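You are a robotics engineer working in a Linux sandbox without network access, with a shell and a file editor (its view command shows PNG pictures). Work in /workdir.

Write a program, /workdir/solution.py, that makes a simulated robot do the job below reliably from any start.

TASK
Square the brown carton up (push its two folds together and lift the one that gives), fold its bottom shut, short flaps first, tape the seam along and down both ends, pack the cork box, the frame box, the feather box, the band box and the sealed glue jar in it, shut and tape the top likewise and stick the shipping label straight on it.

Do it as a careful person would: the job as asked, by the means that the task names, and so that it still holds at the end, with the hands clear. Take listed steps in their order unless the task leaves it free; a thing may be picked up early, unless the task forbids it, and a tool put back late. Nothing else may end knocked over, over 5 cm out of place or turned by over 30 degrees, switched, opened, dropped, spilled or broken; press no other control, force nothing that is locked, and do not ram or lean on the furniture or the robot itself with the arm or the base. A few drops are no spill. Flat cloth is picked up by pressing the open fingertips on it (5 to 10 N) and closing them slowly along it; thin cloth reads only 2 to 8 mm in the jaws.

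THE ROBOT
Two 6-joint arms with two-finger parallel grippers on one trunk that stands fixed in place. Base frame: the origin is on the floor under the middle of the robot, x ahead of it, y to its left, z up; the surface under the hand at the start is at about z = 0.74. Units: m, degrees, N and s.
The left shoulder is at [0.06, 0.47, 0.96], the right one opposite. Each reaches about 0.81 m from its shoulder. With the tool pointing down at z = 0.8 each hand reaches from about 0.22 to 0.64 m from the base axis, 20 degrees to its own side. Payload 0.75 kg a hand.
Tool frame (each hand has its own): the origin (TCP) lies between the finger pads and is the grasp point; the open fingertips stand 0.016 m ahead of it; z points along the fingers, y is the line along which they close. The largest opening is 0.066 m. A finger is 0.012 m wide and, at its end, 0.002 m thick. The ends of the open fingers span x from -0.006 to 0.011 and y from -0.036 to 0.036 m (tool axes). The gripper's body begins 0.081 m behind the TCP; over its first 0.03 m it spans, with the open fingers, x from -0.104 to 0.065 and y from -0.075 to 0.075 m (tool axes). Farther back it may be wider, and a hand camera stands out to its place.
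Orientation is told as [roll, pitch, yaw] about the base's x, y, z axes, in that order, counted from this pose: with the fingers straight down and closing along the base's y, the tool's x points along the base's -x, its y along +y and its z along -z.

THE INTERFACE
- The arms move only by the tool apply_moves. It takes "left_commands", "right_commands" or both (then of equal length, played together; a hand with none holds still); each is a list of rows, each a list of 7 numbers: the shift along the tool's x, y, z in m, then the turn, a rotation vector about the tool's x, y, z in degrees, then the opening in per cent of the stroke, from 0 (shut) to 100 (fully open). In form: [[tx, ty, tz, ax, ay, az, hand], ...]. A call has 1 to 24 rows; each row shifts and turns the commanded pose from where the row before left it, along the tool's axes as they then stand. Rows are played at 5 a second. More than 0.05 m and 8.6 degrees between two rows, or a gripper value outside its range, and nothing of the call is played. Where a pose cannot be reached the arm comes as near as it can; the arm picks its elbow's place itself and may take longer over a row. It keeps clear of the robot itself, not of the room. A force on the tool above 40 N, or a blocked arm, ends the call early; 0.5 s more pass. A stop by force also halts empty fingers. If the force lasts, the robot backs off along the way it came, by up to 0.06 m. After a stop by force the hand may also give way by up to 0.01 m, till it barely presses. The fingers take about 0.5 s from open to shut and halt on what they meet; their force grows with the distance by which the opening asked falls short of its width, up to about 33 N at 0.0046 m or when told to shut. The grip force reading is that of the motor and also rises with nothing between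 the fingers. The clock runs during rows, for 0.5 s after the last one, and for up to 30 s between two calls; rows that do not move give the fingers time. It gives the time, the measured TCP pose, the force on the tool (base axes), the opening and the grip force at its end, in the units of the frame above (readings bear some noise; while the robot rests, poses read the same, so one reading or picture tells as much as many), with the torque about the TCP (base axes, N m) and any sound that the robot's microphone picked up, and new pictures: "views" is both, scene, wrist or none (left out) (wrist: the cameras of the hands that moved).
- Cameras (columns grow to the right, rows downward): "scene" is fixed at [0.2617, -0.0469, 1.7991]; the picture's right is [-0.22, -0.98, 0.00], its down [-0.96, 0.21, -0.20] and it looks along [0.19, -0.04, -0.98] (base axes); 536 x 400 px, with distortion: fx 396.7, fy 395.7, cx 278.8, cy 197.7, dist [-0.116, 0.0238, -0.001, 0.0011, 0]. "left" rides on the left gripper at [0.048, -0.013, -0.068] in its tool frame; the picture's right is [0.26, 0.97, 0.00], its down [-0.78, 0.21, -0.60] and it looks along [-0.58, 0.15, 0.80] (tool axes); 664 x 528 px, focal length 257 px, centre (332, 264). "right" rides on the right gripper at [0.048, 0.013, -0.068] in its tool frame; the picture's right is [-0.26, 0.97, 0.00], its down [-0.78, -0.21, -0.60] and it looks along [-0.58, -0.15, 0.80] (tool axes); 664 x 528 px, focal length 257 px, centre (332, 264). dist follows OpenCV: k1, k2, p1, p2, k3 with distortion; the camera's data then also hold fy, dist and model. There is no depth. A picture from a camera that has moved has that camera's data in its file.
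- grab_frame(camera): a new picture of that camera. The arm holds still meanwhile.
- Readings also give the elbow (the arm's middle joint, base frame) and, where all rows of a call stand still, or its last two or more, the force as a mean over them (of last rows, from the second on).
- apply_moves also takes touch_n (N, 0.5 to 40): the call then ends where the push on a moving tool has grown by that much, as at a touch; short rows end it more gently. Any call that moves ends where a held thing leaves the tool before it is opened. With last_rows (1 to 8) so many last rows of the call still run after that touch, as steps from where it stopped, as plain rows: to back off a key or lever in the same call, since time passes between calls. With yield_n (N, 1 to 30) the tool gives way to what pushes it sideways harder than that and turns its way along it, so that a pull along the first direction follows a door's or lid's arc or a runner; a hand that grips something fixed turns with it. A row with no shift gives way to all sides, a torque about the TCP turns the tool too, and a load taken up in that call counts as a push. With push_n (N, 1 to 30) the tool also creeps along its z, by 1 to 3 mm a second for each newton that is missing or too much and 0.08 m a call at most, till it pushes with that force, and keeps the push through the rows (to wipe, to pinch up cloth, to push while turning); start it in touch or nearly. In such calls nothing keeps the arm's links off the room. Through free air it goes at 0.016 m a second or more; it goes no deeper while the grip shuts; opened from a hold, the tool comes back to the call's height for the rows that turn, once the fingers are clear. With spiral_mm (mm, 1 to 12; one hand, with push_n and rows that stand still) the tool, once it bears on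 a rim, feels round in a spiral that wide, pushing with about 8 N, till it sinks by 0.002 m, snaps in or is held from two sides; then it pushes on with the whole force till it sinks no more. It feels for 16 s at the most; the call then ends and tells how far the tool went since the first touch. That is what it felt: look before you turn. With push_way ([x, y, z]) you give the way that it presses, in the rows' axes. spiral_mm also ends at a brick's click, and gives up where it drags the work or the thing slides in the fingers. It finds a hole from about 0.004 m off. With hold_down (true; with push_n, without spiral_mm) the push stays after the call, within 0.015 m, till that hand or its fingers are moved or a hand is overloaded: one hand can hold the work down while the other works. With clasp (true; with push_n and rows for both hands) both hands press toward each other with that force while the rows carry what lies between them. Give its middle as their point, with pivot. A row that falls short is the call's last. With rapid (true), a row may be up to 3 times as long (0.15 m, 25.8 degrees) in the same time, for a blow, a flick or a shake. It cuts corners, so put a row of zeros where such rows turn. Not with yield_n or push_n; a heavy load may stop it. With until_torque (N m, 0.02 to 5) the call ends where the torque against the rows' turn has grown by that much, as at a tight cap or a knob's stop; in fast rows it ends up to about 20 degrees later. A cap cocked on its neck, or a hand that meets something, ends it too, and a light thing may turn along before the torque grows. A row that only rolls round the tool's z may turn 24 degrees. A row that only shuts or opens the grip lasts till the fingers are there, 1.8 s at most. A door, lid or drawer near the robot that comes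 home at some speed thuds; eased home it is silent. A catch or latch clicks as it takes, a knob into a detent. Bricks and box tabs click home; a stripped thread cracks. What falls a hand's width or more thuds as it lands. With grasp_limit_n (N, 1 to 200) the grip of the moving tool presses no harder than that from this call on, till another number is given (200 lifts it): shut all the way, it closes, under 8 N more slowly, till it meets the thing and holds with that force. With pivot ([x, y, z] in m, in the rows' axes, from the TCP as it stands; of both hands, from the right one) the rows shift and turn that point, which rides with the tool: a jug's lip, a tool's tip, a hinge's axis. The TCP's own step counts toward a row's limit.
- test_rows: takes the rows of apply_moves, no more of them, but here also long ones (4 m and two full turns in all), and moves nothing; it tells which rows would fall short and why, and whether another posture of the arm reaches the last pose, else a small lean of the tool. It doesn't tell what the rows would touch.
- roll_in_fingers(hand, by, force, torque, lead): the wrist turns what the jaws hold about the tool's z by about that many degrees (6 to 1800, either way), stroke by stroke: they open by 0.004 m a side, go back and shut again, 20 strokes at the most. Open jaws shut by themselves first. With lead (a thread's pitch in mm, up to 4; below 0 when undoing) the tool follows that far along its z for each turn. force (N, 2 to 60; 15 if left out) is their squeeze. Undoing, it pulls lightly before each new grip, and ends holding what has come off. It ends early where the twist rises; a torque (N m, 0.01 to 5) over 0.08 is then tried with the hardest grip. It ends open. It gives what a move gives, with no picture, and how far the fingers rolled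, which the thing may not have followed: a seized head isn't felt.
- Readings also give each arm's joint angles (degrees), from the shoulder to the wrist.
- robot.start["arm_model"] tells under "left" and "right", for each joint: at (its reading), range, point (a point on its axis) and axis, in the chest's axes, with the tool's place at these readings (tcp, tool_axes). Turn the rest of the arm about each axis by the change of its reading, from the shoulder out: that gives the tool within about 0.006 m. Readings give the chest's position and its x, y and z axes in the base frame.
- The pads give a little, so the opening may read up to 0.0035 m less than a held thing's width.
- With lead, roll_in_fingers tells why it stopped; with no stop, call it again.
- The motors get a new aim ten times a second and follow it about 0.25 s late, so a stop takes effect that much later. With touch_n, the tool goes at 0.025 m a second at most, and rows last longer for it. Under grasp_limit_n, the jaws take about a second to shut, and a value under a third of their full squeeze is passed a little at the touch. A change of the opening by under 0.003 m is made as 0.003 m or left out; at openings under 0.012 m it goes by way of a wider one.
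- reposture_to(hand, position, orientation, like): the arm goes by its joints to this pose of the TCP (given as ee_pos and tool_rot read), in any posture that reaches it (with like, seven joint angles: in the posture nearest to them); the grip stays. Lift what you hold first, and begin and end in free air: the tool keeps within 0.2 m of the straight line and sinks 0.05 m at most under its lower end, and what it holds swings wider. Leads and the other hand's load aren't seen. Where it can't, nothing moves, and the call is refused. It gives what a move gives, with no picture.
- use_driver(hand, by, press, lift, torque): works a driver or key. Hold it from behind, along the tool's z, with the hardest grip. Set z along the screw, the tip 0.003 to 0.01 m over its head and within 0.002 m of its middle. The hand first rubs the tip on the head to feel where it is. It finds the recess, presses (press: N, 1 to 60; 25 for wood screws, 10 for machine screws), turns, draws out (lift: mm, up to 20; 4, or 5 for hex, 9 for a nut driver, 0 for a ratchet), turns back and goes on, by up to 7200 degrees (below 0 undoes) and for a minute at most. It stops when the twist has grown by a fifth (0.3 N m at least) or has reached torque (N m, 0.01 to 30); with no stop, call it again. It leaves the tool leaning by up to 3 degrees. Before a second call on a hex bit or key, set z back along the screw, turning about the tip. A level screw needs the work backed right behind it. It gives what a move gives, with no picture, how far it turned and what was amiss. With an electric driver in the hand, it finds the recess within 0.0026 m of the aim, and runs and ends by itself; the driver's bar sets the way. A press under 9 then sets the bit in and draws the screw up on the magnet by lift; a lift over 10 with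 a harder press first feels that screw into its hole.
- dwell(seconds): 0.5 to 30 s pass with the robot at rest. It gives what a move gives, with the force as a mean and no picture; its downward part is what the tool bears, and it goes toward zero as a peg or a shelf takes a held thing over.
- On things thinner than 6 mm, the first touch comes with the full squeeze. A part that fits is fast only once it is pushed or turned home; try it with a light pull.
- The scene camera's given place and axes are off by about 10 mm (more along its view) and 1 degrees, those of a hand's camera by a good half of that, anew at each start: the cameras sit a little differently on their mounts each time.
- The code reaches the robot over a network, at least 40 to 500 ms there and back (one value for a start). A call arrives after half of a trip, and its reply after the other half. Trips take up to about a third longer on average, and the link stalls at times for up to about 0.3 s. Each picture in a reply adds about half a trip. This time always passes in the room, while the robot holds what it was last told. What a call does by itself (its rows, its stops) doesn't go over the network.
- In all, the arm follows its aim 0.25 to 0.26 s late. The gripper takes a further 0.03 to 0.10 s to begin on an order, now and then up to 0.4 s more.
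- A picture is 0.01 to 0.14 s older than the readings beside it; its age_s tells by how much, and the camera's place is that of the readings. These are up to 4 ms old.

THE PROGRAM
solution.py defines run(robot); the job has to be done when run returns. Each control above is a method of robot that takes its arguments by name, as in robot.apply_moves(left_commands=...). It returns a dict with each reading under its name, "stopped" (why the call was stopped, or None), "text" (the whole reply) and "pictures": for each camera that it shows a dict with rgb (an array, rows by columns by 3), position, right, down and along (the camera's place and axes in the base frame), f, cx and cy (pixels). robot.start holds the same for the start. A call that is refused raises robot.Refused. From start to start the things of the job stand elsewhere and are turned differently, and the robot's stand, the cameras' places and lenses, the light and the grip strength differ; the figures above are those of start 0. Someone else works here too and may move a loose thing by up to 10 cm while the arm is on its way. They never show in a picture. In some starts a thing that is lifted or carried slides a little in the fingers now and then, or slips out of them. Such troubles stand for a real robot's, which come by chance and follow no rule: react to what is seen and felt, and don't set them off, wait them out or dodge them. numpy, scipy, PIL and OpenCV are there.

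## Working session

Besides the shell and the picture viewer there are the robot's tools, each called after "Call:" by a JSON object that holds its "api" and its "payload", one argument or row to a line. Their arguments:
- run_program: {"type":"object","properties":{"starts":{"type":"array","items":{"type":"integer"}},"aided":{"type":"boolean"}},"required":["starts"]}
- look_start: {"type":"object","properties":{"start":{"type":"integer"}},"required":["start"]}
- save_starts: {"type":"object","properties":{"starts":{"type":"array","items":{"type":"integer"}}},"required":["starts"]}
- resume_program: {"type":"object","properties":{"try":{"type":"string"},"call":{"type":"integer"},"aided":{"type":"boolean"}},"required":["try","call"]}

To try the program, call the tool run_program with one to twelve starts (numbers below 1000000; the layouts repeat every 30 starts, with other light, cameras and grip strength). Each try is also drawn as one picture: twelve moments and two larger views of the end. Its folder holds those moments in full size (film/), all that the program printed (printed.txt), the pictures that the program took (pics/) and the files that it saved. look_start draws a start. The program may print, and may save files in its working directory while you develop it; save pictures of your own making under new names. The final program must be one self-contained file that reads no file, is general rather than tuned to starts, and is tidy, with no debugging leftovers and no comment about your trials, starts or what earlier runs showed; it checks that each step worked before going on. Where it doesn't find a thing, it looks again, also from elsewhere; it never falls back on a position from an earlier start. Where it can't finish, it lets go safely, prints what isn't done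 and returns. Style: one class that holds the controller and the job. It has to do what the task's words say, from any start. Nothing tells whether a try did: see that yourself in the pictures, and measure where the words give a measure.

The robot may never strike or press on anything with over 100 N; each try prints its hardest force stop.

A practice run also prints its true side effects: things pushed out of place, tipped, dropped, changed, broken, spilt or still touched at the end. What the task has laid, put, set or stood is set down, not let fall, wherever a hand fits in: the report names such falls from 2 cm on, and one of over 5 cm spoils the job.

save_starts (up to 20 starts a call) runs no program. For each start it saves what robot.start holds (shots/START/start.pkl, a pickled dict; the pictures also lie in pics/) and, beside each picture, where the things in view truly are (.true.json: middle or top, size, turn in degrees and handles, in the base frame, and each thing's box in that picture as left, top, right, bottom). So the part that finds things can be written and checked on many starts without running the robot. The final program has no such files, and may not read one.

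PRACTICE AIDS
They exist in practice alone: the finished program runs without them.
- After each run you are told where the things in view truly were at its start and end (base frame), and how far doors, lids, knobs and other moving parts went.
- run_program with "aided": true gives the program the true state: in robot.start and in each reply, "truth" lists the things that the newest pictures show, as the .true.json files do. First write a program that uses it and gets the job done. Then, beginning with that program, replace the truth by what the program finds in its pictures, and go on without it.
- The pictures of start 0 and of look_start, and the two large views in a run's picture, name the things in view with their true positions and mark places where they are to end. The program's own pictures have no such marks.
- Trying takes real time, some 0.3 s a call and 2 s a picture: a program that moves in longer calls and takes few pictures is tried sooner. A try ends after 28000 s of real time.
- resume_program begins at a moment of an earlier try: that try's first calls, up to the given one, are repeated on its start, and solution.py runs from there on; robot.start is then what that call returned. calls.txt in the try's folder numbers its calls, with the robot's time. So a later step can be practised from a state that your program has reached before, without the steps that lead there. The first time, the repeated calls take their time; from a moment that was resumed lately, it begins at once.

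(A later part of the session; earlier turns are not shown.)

```bash
cd /workdir; cat src/40_motion.py
```

```text
class CartonPacker:
    """Drives both arms, keeps track of the things on the table and does the job."""

    def __init__(self, robot):
        self.robot = robot
        self.reply = robot.start
        self.random = np.random.default_rng(0)
        # What the calibration finds.
        self.offset = {hand: np.zeros(6) for hand in HANDS}
        self.base = {hand: np.eye(4) for hand in HANDS}
        self.mount = {camera: np.eye(4) for camera in (*HANDS, 'scene')}
        self.gains = {camera: np.ones(3) / 255 for camera in self.mount}
        # What each arm has been told.
        self.sent = {hand: self.read_pose(hand) for hand in HANDS}
        self.aim = {hand: self.joints(hand) for hand in HANDS}
        self.drift, self.strain, self.bias = ({hand: np.zeros(6) for hand in HANDS} for _ in range(3))
        self.force = {hand: np.zeros(3) for hand in HANDS}
        self.opening = {hand: STROKE for hand in HANDS}
        self.sounds = ''
        # The room.
        self.table = 0.74
        self.edges = vec(0.2, 0.3)
        self.fixtures = [block((0, 0, 0.796), (0.36, 1.2, 0.062))]
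        self.unknown = [block((0.6, 0, 0.8), (0.8, 2, 0.12)), block((0.85, 0, 0.9), (0.34, 2, 0.3))]
        self.place = {}
        self.held = {}
        self.bends = np.r_[2.0, np.zeros(8)]
        self.size = {name: size for name, (_, size) in GOODS.items()}
        self.packed = []

    # ------------------------------------------------------------------ readings

    def read_pose(self, hand):
        pose = shift(self.reply[hand + '_ee_pos'])
        pose[:3, :3] = Rotation.from_euler('xyz', self.reply[hand + '_tool_rot'], degrees=True).as_matrix()
        return pose @ turn(Y, 180)

    def joints(self, hand):
        """True joint angles; the pose reading is finer than the joint readings wherever the two agree."""
        coarse = np.delete(np.array(self.reply[hand + '_joint angles'], float), 2)
        fine = inverse(hand, self.read_pose(hand), 1 if coarse[4] > 0 else -1)
        return (fine if np.abs(fine - coarse).max() < 1 else coarse) + self.offset[hand]

    def tool(self, hand):
        """Where the tool truly is."""
        return self.base[hand] @ forward(hand, self.joints(hand))[0]

    def goal(self, hand):
        """Where the tool is meant to be."""
        return self.base[hand] @ forward(hand, self.aim[hand])[0]

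    def posture(self, hand, poses, bend=None):
        return inverse(hand, np.linalg.inv(self.base[hand]) @ poses, bend or np.sign(self.aim[hand][4]))

    def gap(self, hand):
        return self.reply[hand + '_grip_width']

    # ------------------------------------------------------------------ moving

    def command(self, hand, q, force):
        """The pose to send for the joints to rest at q with a force, despite their give and their friction."""
        tool, _, wrist = forward(hand, q)
        name, grip = self.held.get(hand, (None, None))
        lever = tool[:3, :3] @ (grip[:3, 3] if name == GUN else FINGERTIP)
        wrench = np.r_[force, np.cross(lever, force)]
        if name == GUN:
            wrench += 3 * np.r_[Z, np.cross(0.36 * lever, Z)]
        strain = jacobian(hand, q).T @ wrench / STIFFNESS + self.bias[hand]
        travel = q - self.aim[hand] + strain - self.strain[hand]
        self.aim[hand], self.strain[hand] = q, strain
        self.drift[hand] = np.clip(self.drift[hand] + travel / 0.15, -1, 1)
        stretch = norm(((wrist + tool[:3, 3]) / 2 - shoulder(hand))[:2]) - 0.4
        sag = vec(-0.2, -0.1 + 2.7 * stretch, 0.25, 0.55, 0.1, -0.2)
        friction = vec(0.1, 0.9 + 1.8 * stretch + 0.15 * (name == GUN), 0.35, 0.3, 0.35, 0.15)
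        return forward(hand, q - self.offset[hand] + friction * self.drift[hand] - sag + strain)[0]

    def play(self, paths, forces=None, **options):
        """Leads hands through poses, five a second, with `forces` as their last push or one for each pose."""
        count = max(map(len, paths.values()))
        postures = {hand: self.posture(hand, np.array([*path] + [path[-1]] * (count - len(path))))
                    for hand, path in paths.items()}
        for hand, q in postures.items():
            jump = np.abs(np.diff([self.aim[hand], *q], axis=0)).max()
            if not (((q > LIMITS[0] - 3) & (q < LIMITS[1] + 3)).all() and jump < 90):
                raise RuntimeError(f'the {hand} arm cannot reach')
        pushes = {hand: (forces or {}).get(hand, self.force[hand]) for hand in paths}
        pushes = {hand: push if push.ndim > 1 else np.linspace(self.force[hand], push, count + 1)[1:]
                  for hand, push in pushes.items()}
        rows = [{hand: self.sent[hand] for hand in paths}]
        for k in range(count):
            swing = max(np.abs(postures[hand][k] - self.aim[hand]).max() for hand in paths)
            last, poses = rows[-1], {hand: self.command(hand, postures[hand][k], pushes[hand][k]) for hand in paths}
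            parts = max(int(swing / 13) + 1, *(len(line(last[hand], poses[hand], 0.045, 8)) for hand in paths))
            rows += [dict(zip(paths, row)) for row in zip(*(line(last[h], poses[h], count=parts) for h in paths))]
        self.force.update({hand: push[-1] for hand, push in pushes.items()})
        self.send(rows[1:], **options)

    def send(self, rows, **options):
        """Sends poses as relative rows, in as many calls as it takes."""
        while rows:
            commands = {hand + '_commands': [] for hand in rows[0]}
            for row in rows[:24]:
                for hand, pose in row.items():
                    step = [*between(self.sent[hand], pose), 100 * min(self.opening[hand] / STROKE, 1)]
                    commands[hand + '_commands'].append([float(value) for value in step])
                    self.sent[hand] = pose
            self.reply = self.robot.apply_moves(**commands, **options)
            self.sounds += ' '.join(re.findall(r'heard:.*', self.reply['text']))
            stopped, last = self.reply['stopped'], re.search(r'row (\d+)', self.reply['text'])
            played = min(int(last[1]) if last else 24, len(rows))
            if stopped:
                self.sent = {hand: self.read_pose(hand) for hand in HANDS}
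                if 'held thing' not in stopped or any(map(self.has_lost, HANDS)):
                    self.forget_aims()
                    raise RuntimeError(f'a move ended early ({stopped})')
                # A flap that slides off the fingers is reported as a thing let go: carry on from there.
                onward = [line(self.sent[hand], pose, count=4) for hand, pose in rows[played - 1].items()]
                rows[played:played] = [dict(zip(rows[0], poses)) for poses in zip(*onward)]
            elif 'out of reach' in self.reply['text']:
                self.sent.update(rows[played - 1])
                self.forget_aims()
                raise RuntimeError('a pose is out of reach')
            rows = rows[played if stopped else 24:]

    def forget_aims(self):
        """Takes the arms as they stand."""
        for hand in HANDS:
            self.aim[hand], self.force[hand] = self.joints(hand), np.zeros(3)
            self.drift[hand], self.strain[hand], self.bias[hand] = np.zeros((3, 6))

    def clamped(self, hand):
        """Whether a hand that is told to shut has something between its fingers."""
        return self.opening[hand] == 0 and self.gap(hand) > 0.0006

    def has_lost(self, hand):
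        name = self.held.get(hand, (None,))[0]
        return name is not None and self.gap(hand) < {LABEL: -1, CARTON: 0.0006}.get(name, 0.012)

    def go(self, hand, target, pace=0.03, swing=7.0, force=None):
        start = self.goal(hand)
        self.play({hand: eased(start, line(start, target, pace, swing))}, None if force is None else {hand: force})

    def go_by(self, hand, offset, pace=0.03):
        self.go(hand, shift(offset) @ self.goal(hand), pace)

    def go_both(self, targets, pace=0.02, swing=6.0, forces=None):
        count = max(len(line(self.goal(hand), pose, pace, swing)) for hand, pose in targets.items())
        self.play({hand: line(self.goal(hand), pose, count=count) for hand, pose in targets.items()}, forces)

    def press(self, hand, force, rows=5):
        self.play({hand: [self.goal(hand)] * rows}, {hand: force})

    def grip(self, hand, opening, **options):
        self.opening[hand] = opening
        self.play({hand: [self.goal(hand)] * 3}, **options)

    def trim(self, *hands):
        """Makes up for what free arms stand off their aims."""
        for hand in hands:
            self.bias[hand] = np.clip(self.bias[hand] + self.aim[hand] - self.joints(hand), -2.5, 2.5)
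        self.play({hand: [self.goal(hand)] * 2 for hand in hands})

    def wait(self, seconds):
        self.reply = self.robot.dwell(seconds=seconds)

    # ------------------------------------------------------------------ keeping clear

    def pose_of(self, name):
        for hand, (held, grip) in self.held.items():
            if held == name:
                return self.tool(hand) @ grip
        return self.place[name]

    def holds(self, name):
        return any(held == name for held, _ in self.held.values())

    def parts(self, name, bends=None):
        """A thing's boxes by their colour, in its own frame."""
        if name == CARTON:
            return {'card': carton_panels(self.bends if bends is None else bends)}
        return {'white': drooping_label()} if name == LABEL and self.holds(LABEL) else SHAPES[name]

    def body(self, name):
        return np.concatenate(list(self.parts(name).values()))

    def obstacles(self, skip=()):
        """The boxes of all that stands in the room, the carton's last."""
        names = sorted((name for name in self.place if name not in (*skip, *self.packed)), key=CARTON.__eq__)
        return np.concatenate([self.fixtures + self.unknown, *(self.pose_of(name) @ self.body(name) for name in names)])

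    def carried(self, hand, opening=None):
        """Spheres round a hand and what it holds, in the tool's frame."""
        spheres = hand_spheres(self.opening[hand] if opening is None else opening)
        if hand in self.held:
            name, grip = self.held[hand]
            points = wireframe(grip @ self.body(name))
            spheres = np.vstack([spheres, np.c_[points, np.full(len(points), 0.002)]])
        return spheres

    def gauge(self, hand, opening=None, skip=(), working=False):
        """A function that gives, for postures, the room to each obstacle, to the table and to the other arm.

        The fingers of a working hand may touch the table and the carton.
        """
        other = OTHER[hand]
        skip = [*skip, *(name for name, _ in self.held.values())]
        boxes, carried = self.obstacles(skip), self.carried(hand, opening)
        touchable = slice(len(self.obstacles([*skip, CARTON])), -1)
        (others,), other_radii = arm_spheres(other, self.aim[other][None], self.carried(other))

        def room(q):
            centres, radii = arm_spheres(hand, q, carried)
            squares = (centres ** 2).sum(-1)[..., None] + (others ** 2).sum(-1) - 2 * centres @ others.T
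            apart = (np.sqrt(np.abs(squares)) - other_radii).min(-1) + (1 if other in skip else -0.008)
            gaps = np.dstack([distance(centres, boxes), centres[..., 2] - self.table, apart]) - radii[:, None]
            gaps[:, :FINGER_SPHERES, touchable] += working
            return gaps.min(1)
        return room

    def margins(self, hand, poses, skip):
        """The margin (degrees or millimetres) with which an open hand can come down on each of many poses."""
        q = self.posture(hand, np.array([raised(poses, height) for height in np.linspace(0, 0.07, 4)]), 1)
        margins, room = np.minimum(leeway(q).min(0), 20), self.gauge(hand, STROKE, skip, working=True)
        for k in zip(*np.nonzero(margins > 0)):
            margins[k] = min(margins[k], 1000 * room(q[(slice(None), *k)]).min())
        return margins

    def choose(self, hand, paths, costs=0.0, opening=None, skip=(), bend=1, enough=14):
        """Index and margin (degrees or millimetres) of the path that is easiest to reach and keeps clearest."""
        q = self.posture(hand, np.array(paths), bend)
        jumps = np.abs(np.diff(q, axis=1, prepend=q[:, :1])).max((1, 2))
        margins = np.where(jumps > 150, -99, np.minimum(leeway(q).min(1), enough))
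        room, checked = self.gauge(hand, opening, skip, working=True), margins <= -99
        while True:
            k = np.argmax(np.minimum(margins, 10 * margins - 45) - costs)
            if checked[k]:
                return k, margins[k]
            margins[k], checked[k] = min(margins[k], 1000 * room(q[k]).min()), True

    def best(self, hand, options, path, cost=None, **settings):
        """The option, a tuple of arguments for `path` and `cost`, whose path suits a hand best."""
        options = list(options)
        costs = np.array([cost(*option) if cost else 0 for option in options])
        k, margin = self.choose(hand, [path(*option) for option in options], costs, **settings)
        if margin < -4:
            raise RuntimeError(f'the {hand} hand has no room to work')
        return options[k]

    def route(self, hand, end):
        """Postures through which the arm gets to `end` with room to spare."""
        start, room = self.aim[hand], self.gauge(hand)
        ends = np.array([start, end])
        tight, tools = room(ends), forward(hand, ends)[0][:, :3, 3]

        def free(a, b):
            q = np.linspace(a, b, int(np.abs((b - a) * (1, 1, 1, 0.4, 0.5, 0.4)).max() / 2) + 2)
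            away = norm(forward(hand, q)[0][:, None, :3, 3] - tools)
            need = np.minimum((tight - 0.003 + 0.12 * np.maximum(away[..., None] - 0.03, 0)).min(1), 0.03)
            return all((room(q[k::4]) > need[k::4]).all() for k in range(min(4, len(q))))

        if free(start, end):
            return [end]
        trees = [[[start]], [[end]]]
        for k in range(500):
            spread = vec(12, 10, 12, 15, 15, 20) * (0.5 + k / 100)
            via = start + (end - start) * self.random.choice([0, 0.5, 1]) + self.random.normal(size=6) * spread
            via[1] -= spread[1]
            if leeway(via) < 4 or via[4] * start[4] < 0 or room(via[None]).min() < min(0.02, tight.min()):
                continue
            links = [next((branch + [via] for branch in tree[:1] + tree[:0:-1][:3] if free(branch[-1], via)), None)
                     for tree in trees]
            if all(links):
                return links[0][1:] + links[1][-2::-1]
            for tree, link in zip(trees, links):
                if link:
                    tree.append(link)
        raise RuntimeError(f'the {hand} arm finds no free way')

    def reposture(self, hand, q):
        """Sends an arm to a posture by its joints; its rows then count from there."""
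        read = q - self.offset[hand]
        pose = forward(hand, read)[0]
        angles = Rotation.from_matrix((pose @ turn(Y, 180))[:3, :3]).as_euler('xyz', degrees=True)
        self.reply = self.robot.reposture_to(hand=hand, position=pose[:3, 3].tolist(), orientation=angles.tolist(),
                                             like=np.insert(read, 2, 0).tolist())
        self.sent[hand], self.aim[hand] = pose, q

    def travel(self, hand, end):
        """Takes an arm through free air to a posture."""
        self.bias[hand] = np.zeros(6)
        if end[4] * self.aim[hand][4] < 0:
            aloft = vec(10, -20, 95, 0, -25 * np.sign(end[4]), 0)
            self.travel(hand, aloft)
            self.reposture(hand, aloft * (1, 1, 1, 1, -1, 1))
        path, start = [], self.aim[hand]
        pace = 0.025 if hand in self.held else 0.038
        for stop in self.route(hand, end):
            poses = forward(hand, np.linspace(start, stop, 11))[0]
            steps = np.array([between(a, b) for a, b in zip(poses, poses[1:])]) * 10
            count = max(norm(steps[:, :3]).max() / pace, norm(steps[:, 3:]).max() / 7, np.abs(stop - start).max() / 12)
            poses = self.base[hand] @ forward(hand, np.linspace(start, stop, int(count) + 2))[0]
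            path, start = path + eased(poses[0], poses[1:]), stop
        self.play({hand: path})

    def move(self, hand, target, opening=None, bend=1):
        """Takes a tool through free air to a pose."""
        end = self.posture(hand, target, bend)
        if leeway(end) < -3:
            raise RuntimeError(f'the {hand} arm cannot reach')
        if opening is not None:
            self.opening[hand] = opening
        self.travel(hand, end)

    def park(self, *hands):
        for hand in hands:
            rest = shift((0.3, 0.6 * SIDE[hand], 1.05)) @ pointing(0, 90)
            if norm(between(self.goal(hand), rest)) > 0.01:
                self.move(hand, rest)

    def withdraw(self, hand):
        """Draws a hand away from whatever it is close to, along the clearest way."""
        if self.force[hand].any():
            self.press(hand, 0 * Z)
        room = self.gauge(hand)
        for _ in range(4):
            if room(self.aim[hand][None]).min() > 0.015:
                return
            tool, options = self.goal(hand), []
            slants = [unit(heading(azimuth) + rise * Z) for azimuth in range(0, 360, 30) for rise in (0.1, 1)]
            for way in (Z, -tool[:3, 2], *slants):
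                path = line(tool, shift(0.05 * way) @ tool, 0.008)
                q = self.posture(hand, np.array(path))
                if leeway(q).min() > min(leeway(self.aim[hand]), 3) - 1:
                    options.append((np.minimum(room(q).min(1), 0.02).mean() + 0.006 * way[2], path))
            if options:
                self.play({hand: max(options, key=first)[1]})

    def stand_back(self, *hands):
        for hand in hands:
            self.withdraw(hand)
        self.park(*hands)
```

```bash
cd /workdir; cat src/50_vision.py src/60_goods.py
```

```text
    # ------------------------------------------------------------------ seeing

    def look(self, *cameras):
        """New views from cameras, taken with the arms at rest."""
        hands = [hand for hand in HANDS if hand in cameras]
        if hands:
            self.play({hand: [self.goal(hand)] for hand in hands}, views='both' if 'scene' in cameras else 'wrist')
        pictures = (self.reply if hands else self.robot.grab_frame(camera='scene'))['pictures']
        views = []
        for camera in cameras:
            shot = pictures[camera]
            told = axes(vec(*shot['along']), vec(*shot['down']), shot['position'])
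            views.append(self.situate({
                'camera': camera, 'rgb': np.asarray(shot['rgb'], np.uint8), 'lens': vec(*shot.get('dist', [0] * 5)),
                'matrix': np.array([[shot['f'], 0, shot['cx'] - 0.5],
                                    [0, shot.get('fy', shot['f']), shot['cy'] - 0.5], [0, 0, 1]]),
                'told': told if camera == 'scene' else np.linalg.solve(self.read_pose(camera), told),
                'read': {hand: self.joints(hand) - self.offset[hand] for hand in HANDS},
                'gaps': {hand: self.gap(hand) for hand in HANDS}}))
        return views

    def camera_pose(self, view):
        camera = view['camera']
        pose = view['told'] @ self.mount[camera]
        if camera == 'scene':
            return pose
        return self.base[camera] @ forward(camera, view['read'][camera] + self.offset[camera])[0] @ pose

    def situate(self, view):
        """Adds the camera's true pose, its colour balance and the arms' places to a view."""
        arms = [arm_spheres(hand, (view['read'][hand] + self.offset[hand])[None], hand_spheres(view['gaps'][hand]))
                for hand in HANDS]
        centres, radii = np.vstack([arm[0][0] for arm in arms]), 1.3 * np.hstack([arm[1] for arm in arms]) + 0.006
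        pose = self.camera_pose(view)
        outside = norm(centres - pose[:3, 3]) > radii + 0.01
        return {**view, 'pose': pose, 'gains': self.gains[view['camera']], 'arms': (centres[outside], radii[outside])}

    def aim_camera(self, hand, target, azimuth, slope=55, away=0.28):
        """Brings a hand's camera to where it sees a point clear of the fingers, looking about that way."""
        sight = vec(-0.15, 0.05 * SIDE[hand], 1)
        poses, costs = [], []
        for swing, rise, stretch, roll in itertools.product((0, 25, -25, 50, -50, 80, -80), (0, 12, -12, -24),
                                                            (1, 1.3, 1.7), range(-90, 91, 30)):
            pose = shift(target) @ pointing(azimuth + swing, slope + rise, roll) @ shift(-away * stretch * Z)
            poses.append([pose @ np.linalg.inv(axes(sight, Y, (0.048, -0.012 * SIDE[hand], -0.068)))])
            costs.append(0.1 * abs(swing) + 0.2 * abs(rise) + 12 * (stretch - 1) + 0.02 * abs(roll))
        self.move(hand, poses[self.choose(hand, poses, np.array(costs), enough=30)[0]][0])

    def calibrate(self):
        """Finds the joints' offsets and the cameras' true places from many views of the table."""
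        self.park(*HANDS)
        views = self.look('scene')
        for hand in HANDS:
            room, postures = self.gauge(hand), []
            while len(postures) < 13:
                point = self.random.uniform((0.28, -0.1, 0.94), (0.55, 0.45, 1.1)) * (1, SIDE[hand], 1)
                target = self.random.uniform((0.45, -0.2, 0.76), (0.7, 0.15, 0.76))
                roll = self.random.uniform(-30, 30) + 14 * (len(postures) - 6)
                q = self.posture(hand, axes(target - point, Y, point) @ turn(Z, roll) @ turn(Y, 25), 1)
                if leeway(q) > 14 and room(q[None]).min() > 0.05:
                    postures.append(q)
            for q in postures:
                self.travel(hand, q)
                views += self.look(hand)
            self.park(hand)
        points = self.adjust(views)
        for camera in self.gains:
            pixels = np.vstack([view['rgb'][tinted(view, 'table') > 0.5] for view in views if view['camera'] == camera])
            self.gains[camera] = TABLE_GREEN / pixels.mean(0)
        return [self.situate({key: view[key] for key in view if key != 'table'}) for view in views], points

    def adjust(self, views):
        """Fits the arms' and cameras' errors to the features that the views share; gives the features' places."""
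        seen_in, track, rays = feature_tracks(views)
        arm = np.r_[1, 1, 1, 2, 2, 3, [0.005] * 3, [0.6] * 3, [0.003] * 3, 0.4, 0.4, 0]
        spread = np.r_[arm, arm, 0.01, 0.01, 0.02, 1, 1, 1]

        def solve(x, weights):
            errors = x * spread
            for hand, (offset, mount, base) in zip(HANDS, errors[:36].reshape(2, 3, 6)):
                self.offset[hand], self.mount[hand] = offset, motion(mount)
                self.base[hand] = shift(shoulder(hand)) @ motion(base) @ shift(-shoulder(hand))
            self.mount['scene'] = motion(errors[36:])
            return triangulate(np.array([self.camera_pose(view) for view in views])[seen_in], track, rays, weights)

        x, weights = np.zeros(len(spread)), np.ones(len(track))
        for tolerance in 0.004 * vec(30, 20, 10, 6, 4, 3, 2, 1.5, 1, 1, 1, 1):
            for _ in range(4):
                _, miss, depth = solve(x, weights)
                trust = 1 / (1 + (norm(miss) / tolerance) ** 2)
                weights = (trust / np.maximum(depth, 0.1)) ** 2
            scale, miss = trust[:, None] / (1.5 * tolerance), solve(x, weights)[1]
            slopes = np.array([((solve(x + 0.01 * e, weights)[1] - miss) * scale).ravel() * 100 for e in np.eye(len(x))])
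            x -= np.linalg.solve(slopes @ slopes.T + np.eye(len(x)), slopes @ (miss * scale).ravel() + x)
        points, miss, _ = solve(x, weights)
        if np.median(norm(miss)) > 0.003:
            raise RuntimeError('the views do not agree on where the cameras are')
        return points[np.bincount(track, norm(miss) < 0.003) >= 4]

    def fit(self, name, views, pose, spread, frame=None, reaches=(0.03, 0.02, 0.012, 0.006, 0.004, 0.003)):
        """Fits a thing's outline to views; gives the share of it that is confirmed, its pose and its bends.

        `spread` tells how far each of these may be off: shift and turn in `frame`, then the carton's bends.
        """
        spread = np.pad(np.asarray(spread, float), (0, 15 - len(spread)))
        free = np.flatnonzero(spread)
        frame = shift(pose[:3, 3]) if frame is None else frame
        inner, others = np.linalg.solve(frame, pose), self.obstacles([name])

        def model(x):
            step = np.zeros(15)
            step[free] = x * spread[free]
            moved, bends = frame @ motion(step) @ inner, self.bends + step[6:]
            return {colour: moved @ boxes for colour, boxes in self.parts(name, bends).items()}, moved, bends

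        x, share = np.zeros(len(free)), 0.0
        samples = {colour: edge_points(boxes, 0.009 if name in (CARTON, GUN) else 0.005)
                   for colour, boxes in self.parts(name).items() if colour}
        for reach in reaches:
            parts, nudged = model(x)[0], [model(x + 0.001 * e)[0] for e in np.eye(len(x))]
            normal, pull, confirmed, total = np.eye(len(x)), -x, 0, 8
            for colour, (index, places, _) in samples.items():
                screens = np.concatenate([others, *(boxes for key, boxes in parts.items() if key != colour)])
                moved = np.array([on_boxes(other[colour], index, places) for other in nudged])
                for view in views:
                    chosen, pixels, normals = outline(view, parts[colour], samples[colour], screens)
                    if len(chosen) < 4:
                        continue
                    size = norm(moved[0, chosen] - view['pose'][:3, 3]).mean() / view['matrix'][0, 0]
                    span = int(np.clip(reach / size, 3, 40))
                    miss, clarity = nearest_edges(view, colour, pixels, normals, span)
                    slopes = ((project(view, moved[:, chosen]) - pixels) * normals).sum(-1) * 1000
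                    weights = np.where(clarity > 0.2, clarity, 0) / (1 + (3 * miss / span) ** 2) ** 2 * 2 / span
                    normal, pull = normal + (slopes * weights) @ slopes.T, pull + slopes @ (weights * miss)
                    confirmed += ((clarity > 0.2) & (np.abs(miss) < max(1.3, 0.002 / size))).sum()
                    total += len(chosen)
            x, share = x + np.linalg.solve(normal, pull), confirmed / total
        return (share, *model(x)[1:])

    def search(self, name, views, stance, yaws, spread):
        """The best fit of a thing anywhere on the table; `stance` is its pose over the origin before any yaw."""
        parts, scores = self.parts(name), np.zeros((len(yaws), *GRID.shape[:2]))
        for colour in filter(None, parts):
            votes = top_view(views, colour, (stance @ parts[colour])[:, 2, 3].mean(), np.array(self.fixtures))
            for score, yaw in zip(scores, yaws):
                inside = footprint(turn(Z, yaw) @ stance @ parts[colour])
                ring = cv2.dilate(inside, np.ones((7, 7))) - inside
                score += cv2.filter2D(votes, -1, inside / inside.sum() - ring / ring.sum(), borderType=0)
        best = (0.0, None, None)
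        for _ in range(6):
            k, i, j = np.unravel_index(scores.argmax(), scores.shape)
            scores[max(k - 2, 0):k + 3, norm(GRID - GRID[i, j]) < 0.04] = 0
            scores[:, norm(GRID - GRID[i, j]) < 0.04] *= 0.7
            best = max(best, self.fit(name, views, shift(GRID[i, j]) @ turn(Z, yaws[k]) @ stance, spread), key=first)
            if best[0] > 0.7:
                break
        return best

    def resting(self, attitude):
        """The carton's pose when it rests on the table over the origin."""
        corners = [apply(box, CORNERS) for box in attitude @ self.body(CARTON)]
        return raised(attitude, self.table - np.min(corners, (0, 1))[2])

    def stances(self, name):
        """The ways in which a thing may rest on the table, each with the yaws that tell its poses apart."""
        if name == CARTON and name in self.place:
            others = ((0, np.arange(40, 220, 10)), (90, np.arange(-180, 180, 10)), (180, np.arange(-150, 30, 10)))
            return [(shift(self.place[name][:3, 3] * (-1, -1, 0)) @ self.place[name], np.arange(-60, 61, 10)),
                    *((self.resting(turn(X, angle)), yaws) for angle, yaws in others
                      if self.bends[0] > 20 and not self.packed and abs(cos(angle) - self.place[name][2, 2]) > 0.03
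                      and (angle < 180 or self.bends[5] > 45))]
        rest = shift((self.table + RESTING[name]) * Z)
        if name == CARTON:
            return [(rest @ turn(X, 90), np.arange(-170, 0, 10))]
        return [(rest, np.arange(-180, 180, 10) if name == GUN else np.arange(-90, 90, 180 if name == JAR else 10))]

    def find(self, name, views, spread=ON_TABLE):
        """Brings a thing's place up to date from views, wherever it now is; tells whether it was seen."""
        found = self.fit(name, views, self.place[name], spread) if name in self.place else (0.0,)
        for k, (stance, yaws) in enumerate(self.stances(name)):
            if found[0] < (0.4 if k else 0.6):
                found = max(found, self.search(name, views, stance, yaws, spread), key=first)
        if found[0] >= 0.5:
            _, self.place[name], self.bends = found
            if name == LABEL:
                self.place[FEEDER] = self.place[LABEL]
        return found[0] >= 0.5

    def see(self, name, cameras=('scene', *HANDS), spread=ON_TABLE):
        """Looks at a thing, if need be from elsewhere; tells how far it is from where it was thought to be."""
        before = self.place.get(name, np.eye(4))
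        if self.find(name, self.look(*cameras), spread):
            step = between(before, self.place[name])
            return norm(step[:3]) + 0.001 * norm(step[3:]) * (name != JAR)
        free = [hand for hand in HANDS if not (self.force[hand].any() or self.clamped(hand))]
        self.stand_back(*free)
        views = self.look('scene')
        for hand, target in itertools.product(free, (vec(0.42, 0, 0), vec(0.48, 0.28, 0))):
            self.aim_camera(hand, target * (1, SIDE[hand], 1) + self.table * Z, -45 * SIDE[hand], away=0.35)
            views += self.look(hand)
            self.park(hand)
        if not self.find(name, views, spread):
            raise RuntimeError(f'the {name} is not to be seen')
        return np.inf

    def review(self):
        """Checks from above that the loose things are still where they were."""
        views = self.look('scene')
        for name in (GUN, LABEL, *GOODS):
            if name not in self.packed and not self.holds(name):
                points = wireframe(self.place[name] @ self.body(name))
                if in_sight(views[0], points, self.obstacles([name])).mean() > 0.7:
                    if self.fit(name, views, self.place[name], np.multiply(ON_TABLE, 0.001), reaches=(0.008,))[0] < 0.35:
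                        self.find(name, views)

    def survey(self):
        """Calibrates, then finds the table and everything on it."""
        views, points = self.calibrate()
        self.unknown = []
        names = (CARTON, LABEL, GUN, *GOODS)
        missing = [name for name in names if not self.find(name, views, (0.03, 0.03, 0.01, 0, 0, 15))]
        if len(missing) == len(names):
            raise RuntimeError('nothing is to be seen on the table')
        self.table = np.percentile([self.place[n][2, 3] - RESTING[n] for n in names if n not in missing], 70)
        for name in self.place:
            self.place[name][2, 3] = self.table + RESTING.get(name, RESTING[LABEL])
        green = top_view(views, 'table', self.table, self.obstacles()) > 0.5
        self.edges = vec(GRID[green.sum(1) > 30, 0, 0].min(), GRID[0, green.sum(0) > 20, 1].max())
        self.fence_off(points[(np.abs(points - (0.78, -0.1, self.table + 0.19)) < (0.22, 0.5, 0.1)).all(1)])
        for name in missing:
            self.see(name)
        self.fixtures.append(block((0.5, self.place[GUN][1, 3] - 0.36, self.table), (0.6, 0.4, 0.16)))

    def fence_off(self, points):
        """Makes an obstacle of the board that stands behind the work, from the features on it."""
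        if len(points) < 15:
            return
        terms = np.c_[np.ones(len(points)), points[:, 1:]]
        plane = vec(np.median(points[:, 0]), 0, 0)
        for tolerance in np.geomspace(0.06, 0.01, 12):
            trust = 1 / (1 + ((terms @ plane - points[:, 0]) / tolerance) ** 2)
            plane = np.linalg.lstsq(terms * trust[:, None], points[:, 0] * trust, rcond=None)[0]
        right, left = np.percentile(points[trust > 0.5, 1], (2, 98)) + (-0.08, 0.03)
        middle = vec(0, (right + left) / 2, self.table + 0.13)
        middle[0] = plane @ (1, *middle[1:])
        self.fixtures.append(axes(vec(1, *-plane[1:]), Y, middle) @ block(0.05 * Z, (0.32, left - right, 0.1)))

    # ------------------------------------------------------------------ carrying things

    def pick(self, hand, name, grasp, width, limit=14):
        """Takes a thing up with the tool at `grasp` in its frame; False if it is no longer where it was."""
        self.move(hand, raised(self.place[name] @ grasp, 0.07), STROKE)
        if self.see(name, (hand, 'scene')) > 0.015:
            return False
        self.go(hand, raised(self.place[name] @ grasp, 0.04), 0.008)
        self.trim(hand)
        if self.see(name, (hand,)) > 0.015:
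            return False
        self.go(hand, raised(self.place[name] @ grasp, 0.033), 0.004)
        self.go(hand, self.place[name] @ grasp, 0.006)
        self.grip(hand, 0, grasp_limit_n=limit)
        if abs(self.gap(hand) + 0.001 - width) > 0.005:
            self.grip(hand, STROKE, grasp_limit_n=200)
            self.go_by(hand, 0.07 * Z)
            return False
        self.held[hand] = name, np.linalg.inv(grasp)
        self.go_by(hand, 0.06 * Z, 0.01)
        return True

    def check_grip(self, hand, *cameras):
        """Sees how a thing has slid between the pads; tells whether it was seen there."""
        name, grip = self.held[hand]
        views = self.look(*cameras or [hand])
        tool = self.tool(hand)
        share, pose, _ = self.fit(name, views, tool @ grip, (0.01, 0.0005, 0.01, 0.5, 10, 0.5), tool)
        if self.has_lost(hand):
            raise RuntimeError(f'the {name} slipped out of the fingers')
        if share > 0.4:
            self.held[hand] = name, np.linalg.solve(tool, pose)
        self.trace('grip %.2f %s' % (share, (between(tool @ grip, pose) * np.repeat([1e3, 1], 3)).round()), name)
        return share > 0.4

    def holding_at(self, hand, pose):
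        """The tool pose that brings the held thing to a pose."""
        return pose @ np.linalg.inv(self.held[hand][1])

    def let_go(self, hand, opening=STROKE):
        name = self.held[hand][0]
        self.place[name] = self.pose_of(name)
        del self.held[hand]
        self.grip(hand, opening, grasp_limit_n=200)

    def put(self, hand, pose):
        """Sets the held thing down on the table."""
        name = self.held[hand][0]
        self.move(hand, self.holding_at(hand, raised(pose, 0.06)))
        self.check_grip(hand)
        self.go(hand, self.holding_at(hand, raised(pose, 0.018)), 0.01)
        self.trim(hand)
        self.go(hand, self.holding_at(hand, pose), 0.005)
        self.let_go(hand)
        self.place[name] = pose
        self.go_by(hand, 0.07 * Z, 0.015)
        self.see(name, (hand, 'scene'))

    def plan_carry(self, hand, name, poses, costs):
        """The cheapest way for a hand to bring one of the goods to one of the poses.

        Gives the cost, the tool's pose on the thing before and after the fingers square it, its width and the pose.
        """
        size, options = self.size[name], []
        yaws = range(0, 360, 20) if name == JAR else range(0, 360, 90 if size[0] < 0.061 else 180)
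        for yaw, slope, (lean, twist) in itertools.product(yaws, (90, 80, 70, 60, 50, 42),
                                                           ((0, 0), (13, 0), (-13, 0), (0, 18), (0, -18))):
            width = size[0] if yaw % 180 == 90 else size[1]
            if not (lean or twist) or width < 0.056 and name != JAR:
                tip = (0.008 + 0.0004 * abs(lean) - size[2] / 2) * Z + 0.01 * cos(slope) * heading(yaw)
                grasp = tip_at(tip, pointing(yaw, slope))
                options.append((0.05 * abs(80 - slope) + 3 * (width > 0.058) + 80 * width * bool(lean or twist),
                                turn(heading(yaw), lean) @ turn(Z, twist) @ grasp, grasp, width))
        margins = np.minimum(self.margins(hand, self.place[name] @ [option[1] for option in options], [name]), 9)
        ranked = [(cost - margin, *rest) for margin, (cost, *rest) in zip(margins, options) if margin > -1]
        best = (np.inf, None, None, None, None)
        for cost, taking, grasp, width in sorted(ranked, key=first)[:4] if len(poses) else ():
            paths = np.stack([raised(poses @ grasp, height) for height in np.linspace(0, 0.07, 4)], 1)
            k, margin = self.choose(hand, paths, costs, STROKE, [name], enough=9)
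            if margin > 2:
                best = min(best, (cost + costs[k] - margin, taking, grasp, width, poses[k]), key=first)
        return best

    def ferry(self, name, spot, keep_out, onward=None):
        """Moves one of the goods to the free place nearest to a spot; tells whether there was a way.

        With `onward` grasps, it has to be a place from which the right hand can take it with one of them.
        """
        for _ in range(4):
            cells = GRID[::4, ::4].reshape(-1, 3)
            cells = cells[(norm(cells[:, :2] - spot) < (1 if onward is None else 0.16)) & (cells[:, 0] < 0.62)]
            rest = (self.table + self.size[name][2] / 2) * Z
            boxes, poses, costs = np.array([*self.obstacles([name]), *keep_out]), [], []
            for yaw in range(0, 360, 30):
                points = cells[:, None] + rest + wireframe(turn(Z, yaw) @ self.body(name))
                room = distance(points, boxes).min((1, 2))
                inside = (points[..., 0].min(1) > self.edges[0]) & (points[..., 1].max(1) < self.edges[1])
                for cell, spare in zip(cells[inside & (room > 0.008)], room[inside & (room > 0.008)]):
                    poses.append(shift(cell + rest) @ turn(Z, yaw))
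                    costs.append(40 * norm(cell[:2] - spot) + 150 * max(cell[0] - 0.54, 0) - 200 * min(spare, 0.03))
            poses, costs = np.reshape(poses, (-1, 4, 4)), np.array(costs)
            if onward is not None:
                suited = self.margins(RIGHT, poses[:, None] @ onward[::len(onward) // 2], [name, LEFT]).max(1) > 9
                poses, costs = poses[suited], costs[suited]
            plans = {hand: self.plan_carry(hand, name, poses, costs) for hand in HANDS}
            hand = min(plans, key=lambda hand: plans[hand][0])
            _, taking, grasp, width, pose = plans[hand]
            if grasp is None:
                return False
            self.park(OTHER[hand])
            if self.pick(hand, name, taking, width):
                self.held[hand] = name, np.linalg.inv(grasp)
                self.put(hand, pose)
                return True
        raise RuntimeError(f'the {name} cannot be picked up')

    def in_the_way(self, boxes, names=GOODS, room=0.0):
        return [name for name in names if name not in self.packed
                and distance(wireframe(self.place[name] @ self.body(name)), np.array(boxes)).min() < room]

    def hand_room(self, pose, opening):
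        """Boxes round those parts of a hand that come low enough to meet the goods."""
        spheres = hand_spheres(opening)
        return [block(centre, [2 * radius + 0.02] * 3) for centre, radius
                in zip(apply(pose, spheres[:, :3]), spheres[:, 3]) if centre[2] - radius < self.table + 0.05]

    def make_room(self, boxes):
        """Moves the goods that stand in the boxes aside."""
        for _ in range(8):
            self.park(*HANDS)
            self.review()
            names = sorted(self.in_the_way(boxes), key=lambda name: -self.place[name][1, 3])
            if not names:
                return
            if not any(self.ferry(name, vec(0.38, 0.16), boxes) for name in names):
                break
        raise RuntimeError('there is no room to work on the table')
```

```bash
cd /workdir; cat src/70_setup.py src/72_stand.py
```

```text
    # ------------------------------------------------------------------ squaring the carton up

    def pin_pose(self, flat, hold, height=0.0, inward=0.0):
        """The left hand's shut fingertips on the strip of the lower layer that the upper one leaves bare."""
        spot = apply(flat, (-0.055, 0, SHORT_HINGE + FLAP - inward))
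        spot[2] = self.table + BOARD + height
        return tip_at(spot, turn(Z, bearing(-flat[:3, 2])) @ pointing(*hold), vec(0.005, -0.002, 0))

    def lift_pose(self, flat, hold, angle, radius=0.14):
        """The right hand's lower fingertip under the fold that gives, with the walls opened by an angle."""
        along, (slope, swing, side) = flat[:3, 0], hold
        hinge = apply(flat, (0.03, 0, 0.085)) * (1, 1, 0) + (self.table + BOARD) * Z
        spot = hinge + radius * (cos(angle) * along + sin(angle) * Z) + 0.005 * (sin(angle) * along - cos(angle) * Z)
        attitude = pointing(bearing(-along) + swing, max(35, slope - 0.8 * angle), 90 * side)
        return tip_at(spot, attitude, -side * STROKE / 2 * Y)

    def plan_squaring(self):
        """A place for the flat carton where both hands can open it, and the room that this takes."""
        here, plans = self.place[CARTON], []
        sheet = block((-0.005, 0.02, 0), (0.385, 0.06, 0.27))
        points = {name: wireframe(self.place[name] @ self.body(name), 0.012) for name in (GUN, FEEDER, *GOODS)}
        staying = [name for name in GOODS if name not in self.in_the_way(self.work_room())]
        for x, y, yaw in itertools.product(np.arange(0.435, 0.52, 0.015), np.arange(-0.24, -0.05, 0.02),
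                                           range(-125, -79, 5)):
            flat = shift((x, y, here[2, 3])) @ turn(Z, yaw) @ shift(WIDTH / 2 * X) @ turn(X, 90)
            holds = [hold for hold in PIN_HOLDS if self.pin_margin(flat, hold) > 7]
            if holds:
                swept = np.array(line(here, flat, count=4)[1:]) @ sheet
                tight = -min(0, apply(flat, (0, 0, LONG_HINGE + FLAP))[0] - self.edges[0] + 0.01,
                             distance(points[GUN], swept).min(), 3 * distance(points[FEEDER], swept[-1:]).min())
                room = np.array([*swept, *self.hand_room(self.pin_pose(flat, holds[0]), 0)])
                step = between(here, flat)
                moved = sum(distance(points[name], room).min() < 0 for name in staying)
                plans.append((60 * norm(step[:3]) + 0.1 * norm(step[3:]) + 5 * moved + 1000 * tight, flat, room))
        for _, flat, room in sorted(plans, key=first):
            if self.squaring_grips(flat, list(GOODS))[0] > 6:
                return flat, room
        raise RuntimeError('there is no place to open the carton')

    def pin_margin(self, flat, hold):
        """How well the left hand reaches the strip, with the lower aim of its push clear of the robot's stand."""
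        pose, spheres = self.pin_pose(flat, hold), hand_spheres(0)
        stand = distance(apply(raised(pose, -0.035), spheres[:, :3]), self.fixtures[0][None])[:, 0] - spheres[:, 3]
        return min(leeway(self.posture(LEFT, pose, 1)), 1000 * stand.min() + 6)

    def squaring_grips(self, flat, skip=()):
        """The margin with which the hands can open the carton where it lies, and how each is best held."""
        skip = (CARTON, *HANDS, *skip)
        pin = max(PIN_HOLDS, key=lambda hold: min(self.pin_margin(flat, hold), 7))
        _, left = self.choose(LEFT, [[self.pin_pose(flat, pin, 0, inward) for inward in (-0.005, 0.008)]], 0, 0, skip)
        holds = list(itertools.product((50, 60, 70), (0, -15, 15), (1, -1)))
        lifts = [[self.lift_pose(flat, hold, angle, 0.165) for angle in (4, 50, 110)] for hold in holds]
        j, right = self.choose(RIGHT, lifts, 0.1 * np.abs(holds).sum(1), STROKE, skip, enough=10)
        return min(left, right, self.pin_margin(flat, pin)), pin, holds[j]

    def slide_flat(self, target):
        """Slides the flat carton toward a pose under the right hand's fingertips; small circles let it turn."""
        def hold(pose, azimuth):
            return tip_at(apply(pose, (-0.01, 0.005, 0)), pointing(bearing(pose[:3, 0]) + azimuth, 86))

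        azimuth, = self.best(RIGHT, zip(range(0, 360, 30)),
                             lambda azimuth: [hold(self.place[CARTON], azimuth), hold(target, azimuth)],
                             lambda azimuth: 0.02 * abs(azimuth - 120), opening=STROKE)
        self.move(RIGHT, raised(hold(self.place[CARTON], azimuth), 0.05), STROKE)
        if self.see(CARTON, ('scene', RIGHT)) > 0.02:
            return
        twist = wrap(bearing(target[:3, 0]) - bearing(self.place[CARTON][:3, 0]))
        start, end = hold(self.place[CARTON], azimuth), hold(target, azimuth + np.clip(0.6 * twist, -12, 12))
        self.touch(RIGHT, start, -Z)
        self.press(RIGHT, -10 * Z)
        circles = round(abs(twist) / 8)
        path = line(start, end, count=max(16 * circles, len(line(start, end, 0.006))))
        angles = np.linspace(0, 360 * circles, len(path) + 1)[1:]
        path = np.array([shift(0.008 * min(1, angle / 120, (angles[-1] - angle) / 120) * heading(angle)) @ pose
                         for angle, pose in zip(angles, path)])
        self.play({RIGHT: path}, {RIGHT: 5 * unit(np.diff(path[:, :3, 3], axis=0, prepend=[start[:3, 3]])) - 10 * Z})
        self.press(RIGHT, 0 * Z)
        self.go_by(RIGHT, 0.06 * Z)
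        self.place[CARTON] = target
        self.see(CARTON, ('scene', RIGHT))

    def touch(self, hand, target, way):
        """Brings a hand up to a surface, the last part slowly and along `way`."""
        self.go(hand, shift(-0.016 * way) @ target, 0.015)
        self.trim(hand)
        self.go(hand, target, 0.004)

    def open_carton(self):
        """Pushes the right fold toward the left one and lifts it, while the left hand holds the lower layer."""
        self.see(CARTON, ('scene',))
        heights = itertools.cycle((0.003, 0.0045, 0.0015))
        for _ in range(12):
            if self.bends[0] > 25:
                return
            target, room = self.plan_squaring()
            self.make_room([*room, *self.work_room()])
            step = between(self.place[CARTON], target)
            if norm(step[:3]) > 0.03 or self.squaring_grips(self.place[CARTON])[0] < 3:
                self.slide_flat(target)
            else:
                self.lift_fold(next(heights))
        raise RuntimeError('the carton does not open')

    def opened(self, flat, angle):
        """Notes that the walls have opened by an angle over a front wall that has stayed put."""
        self.place[CARTON] = flat @ shift(WIDTH / 2 * (heading(angle) - heading(2)))
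        self.bends[0] = angle

    def lift_fold(self, height):
        """One try at opening the flat carton, with the left fingers coming in at a height."""
        _, pin, hold = self.squaring_grips(self.place[CARTON])
        self.move(RIGHT, raised(self.lift_pose(self.place[CARTON], hold, 4, 0.165), 0.06), STROKE)
        self.move(LEFT, self.pin_pose(self.place[CARTON], pin, 0.065, -0.006), 0)
        if self.see(CARTON) > 0.01:
            return False
        flat = self.place[CARTON]
        self.touch(LEFT, self.pin_pose(flat, pin, height + 0.003, -0.008), -Z)
        self.go(LEFT, self.pin_pose(flat, pin, height + 0.002, -0.006), 0.001)
        self.trim(LEFT)
        self.go(LEFT, self.pin_pose(flat, pin, height, 0.002), 0.002)
        self.trace('in')
        self.go(LEFT, self.pin_pose(flat, pin, 0, 0.008), 0.0008, force=-16 * Z)
        self.see(CARTON)
        flat = self.place[CARTON]
        self.touch(RIGHT, self.lift_pose(flat, hold, 2, 0.158), -Z)
        self.trace('z%.1f' % (1e3 * (apply(self.tool(RIGHT), (.004, -hold[2] * .035, .016))[2] - self.table)))
        self.go(RIGHT, self.lift_pose(flat, hold, 2.3), 0.003)
        self.trace('z%.1f' % (1e3 * (apply(self.tool(RIGHT), (.004, -hold[2] * .035, .016))[2] - self.table)))
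        self.play({RIGHT: [self.lift_pose(flat, hold, angle) for angle in np.arange(3, 46, 2)]})
        self.opened(flat, 42)
        share = self.fit(CARTON, self.look('scene', LEFT), self.place[CARTON], (0.01, 0.01, 0, 0, 0, 4, 0.3))[0]
        self.trace('lift %.2f' % share)
        if share < 0.7:
            self.press(LEFT, 0 * Z)
            self.go(LEFT, self.pin_pose(flat, pin, 0.005, -0.008), 0.004)
            self.play({RIGHT: [self.lift_pose(flat, hold, angle) for angle in np.arange(43, 3, -2.5)]})
            self.go(RIGHT, self.lift_pose(flat, hold, 4, 0.17), 0.01)
            self.opened(flat, 2)
        else:
            arc = [self.lift_pose(flat, hold, angle, 0.148 - angle / 4000) for angle in np.arange(48, 106, 3)]
            self.play({RIGHT: arc})
            self.wait(10)
            self.trace('top')
            self.play({RIGHT: arc[::-1]})
            self.go(RIGHT, self.lift_pose(flat, hold, 25, 0.19), 0.01)
            self.press(LEFT, 0 * Z)
            self.go_by(LEFT, 0.012 * Z, 0.004)
            self.opened(flat, 54)
        self.go(LEFT, self.pin_pose(flat, pin, 0.065, -0.008), 0.015)
        self.go(LEFT, self.pin_pose(flat, pin, 0.1, -0.03), 0.015)
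        self.park(LEFT)
        self.see(CARTON, ('scene', RIGHT), LYING)

    def work_room(self):
        """The space in which the carton is stood up, shut and turned over, and the space that it then walls off."""
        return [shift((*WORK_SPOT, self.table)) @ box for box in (
            turn(Z, WORK_YAW) @ block((0, 0, 0), (0.33, 0.22, 0.2)), block((0.02, -0.02, 0), (0.28, 0.29, 0.2)),
            block((0.25, -0.07, 0), (0.2, 0.34, 0.2)))]


    # ------------------------------------------------------------------ handling the open carton

    def flap(self, k, fold=None):
        """The frame of one of the flaps at the end that is being worked on."""
        return self.place[CARTON] @ flap_frame(self.bends[0], k, self.bends[1 + k] if fold is None else fold)

    def standing(self, spot=WORK_SPOT, yaw=WORK_YAW):
        """The carton's pose when it stands at a spot, on its lower flaps' edges or on its shut bottom."""
        return shift((*spot, self.table + (FACE if self.bends[5] > 45 else LONG_HINGE + FLAP))) @ turn(Z, yaw)

    def take_flap(self, hand, grasp, spread):
        """Shuts a hand on its long flap."""
        k = LONG_FLAP[hand]
        for _ in range(4):
            self.move(hand, self.flap(k) @ before_edge(grasp), 0.045)
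            if self.see(CARTON, ('scene', hand), spread) < 0.02:
                self.go(hand, self.flap(k) @ grasp, 0.01)
                self.trim(hand)
                self.grip(hand, 0)
                if self.clamped(hand):
                    return
                self.leave_flap(hand)
        raise RuntimeError(f'the {hand} hand does not get hold of the flap')

    def leave_flap(self, hand):
        self.held.pop(hand, None)
        self.grip(hand, 0.045)
        self.go_by(hand, 0.05 * self.flap(LONG_FLAP[hand])[:3, 2], 0.015)

    def stand_up(self, along, states):
        """The right hand takes the carton by its flap and holds it upright over the work spot.

        Gives the grasp, one with which the hand can follow the flap through states.
        """
        def stages():
            lying = self.place[CARTON]
            middle = self.standing()[:3, 3] + (0.02, -0.03, 0.07)
            return raised(lying, 0.06), axes(Z, np.cross(Z, lying[:3, 0]), middle), raised(self.standing(), 0.06)

        def path(lean, roll, tilt):
            grasp = edge_grasp(along, lean, roll, tilt=tilt)
            return [self.flap(2) @ before_edge(grasp), self.flap(2) @ grasp,
                    *(pose @ straight @ edge_grasp(along, lean, roll)
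                      for a, b in zip(stages(), stages()[1:]) for pose in (a, *line(a, b, count=4))),
                    *(self.standing() @ flap_frame(skew, 2, fold) @ edge_grasp(along, lean, roll)
                      for skew, fold in states)]

        straight = flap_frame(self.bends[0], 2, self.bends[3])
        lean, roll, tilt = self.best(RIGHT, itertools.product(range(-40, 41, 10), (0, 180), (0, 8, 16, 22)), path,
                                     lambda lean, roll, tilt: 0.1 * abs(lean) + 0.15 * tilt,
                                     opening=0.045, skip=[CARTON])
        self.take_flap(RIGHT, edge_grasp(along, lean, roll, tilt=tilt), LYING)
        grasp = edge_grasp(along, lean, roll)
        lifted, upright, over = stages()
        self.held[RIGHT] = CARTON, np.linalg.inv(straight @ grasp)
        self.go(RIGHT, self.holding_at(RIGHT, lifted), 0.01, 3)
        self.go(RIGHT, self.holding_at(RIGHT, upright), 0.012, 4)
        self.move(RIGHT, self.holding_at(RIGHT, over))
        self.go(RIGHT, self.holding_at(RIGHT, raised(over, -0.045)), 0.01)
        self.trim(RIGHT)
        self.place[CARTON] = self.pose_of(CARTON)
        del self.held[RIGHT]
        if not self.clamped(RIGHT):
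            raise RuntimeError('the carton slipped out of the fingers')
        return grasp

    def work_flaps(self, pose, grasps, states):
        """Leads the long flaps through states, each the angle between the walls and the flaps' fold."""
        self.play({hand: [pose @ flap_frame(skew, LONG_FLAP[hand], fold) @ grasp for skew, fold in states]
                   for hand, grasp in grasps.items()})

    def flap_grasp(self, hand, along, pose, states):
        """The grasp with which a hand can follow its long flap through states."""
        def path(lean, roll):
            return [self.flap(k) @ before_edge(edge_grasp(along, lean, roll)),
                    *(pose @ flap_frame(skew, k, fold) @ edge_grasp(along, lean, roll) for skew, fold in states)]

        k = LONG_FLAP[hand]
        return edge_grasp(along, *self.best(hand, itertools.product((20, 30, 40, 50, 60), (0, 180)), path,
                                            lambda lean, roll: 0.05 * lean, opening=0.045, skip=[CARTON]))

    def spread_flaps(self, pose, grasps, fold):
        """Both hands bend the long flaps outward, out of the way; then the left one lets go."""
        self.work_flaps(pose, grasps, np.linspace((90, 0), (90, fold), 14))
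        self.wait(5)
        self.trace('spread')
        self.work_flaps(pose, grasps, np.linspace((90, fold), (90, fold / 2), 8))
        self.place[CARTON], self.bends[[0, 1, 3]] = pose, (90, fold / 2, fold / 2)
        self.leave_flap(LEFT)

    def set_down(self, pose, grasp):
        """The right hand draws the carton by its near flap to a pose, just clear of the table, and lets go."""
        grip = flap_frame(self.bends[0], 2, self.bends[3]) @ grasp
        self.play({RIGHT: [raised(stage @ grip, 0.008) for stage in line(self.place[CARTON], pose, 0.008, 3)]})
        self.go(RIGHT, pose @ grip, 0.003)
        self.place[CARTON] = pose
        self.leave_flap(RIGHT)
        self.see(CARTON, ('scene', RIGHT), STANDING)

    def square_walls(self):
        """Stands the carton bottom up and folds its corners the other way, so far that they spring back square."""
        pose, peak = raised(self.standing(), 0.015), 152
        states = [(self.bends[0], 0), (peak, 0), (90, 0), (90, -15), (90, -30)]
        grasps = {RIGHT: self.stand_up(0.075, states)}
        for _ in range(4):
            grasps[LEFT] = self.flap_grasp(LEFT, 0.075, pose, states)
            self.take_flap(LEFT, grasps[LEFT], HANGING)
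            self.work_flaps(pose, grasps, np.linspace((self.bends[0], 0), (peak, 0), 24))
            self.wait(10)
            self.trace('peak')
            self.work_flaps(pose, grasps, np.linspace((peak, 0), (90, 0), 18))
            self.spread_flaps(pose, grasps, -30)
            self.see(CARTON, spread=HANGING)
            miss = 90 - self.bends[0]
            if abs(miss) < 4:
                break
            peak = np.clip(peak + 1.6 * miss, 20, 172) if miss * (peak - 90) > 0 else 90 + 15 * np.sign(miss)
        self.set_down(self.standing(), grasps[RIGHT])
        if abs(self.bends[0] - 90) > 7:
            raise RuntimeError('the carton does not stay square')

    def shift_carton(self, spot=WORK_SPOT, yaw=WORK_YAW, within=0.02):
        """Draws the standing carton to a place by its near flap, unless it is there."""
        target = self.standing(spot, yaw)
        for _ in range(4):
            step = between(self.place[CARTON], target)
            if norm(step[:3]) < within and norm(step[3:]) < 300 * within:
                return
            self.park(LEFT)
            local = flap_frame(self.bends[0], 2, self.bends[3])
            grasp = edge_grasp(0, *self.best(
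                RIGHT, itertools.product((0, 20, 40, -20), (0, 180)),
                lambda *hold: [pose @ local @ edge_grasp(0, *hold, depth) for pose, depth in
                               ((self.place[CARTON], -0.02), (self.place[CARTON], 0.04), (target, 0.04))],
                lambda lean, roll: 0.1 * abs(lean - 20), opening=0.045, skip=[CARTON]), 0.04)
            self.take_flap(RIGHT, grasp, STANDING)
            self.set_down(target, grasp)
        raise RuntimeError('the carton does not come to its place')
```

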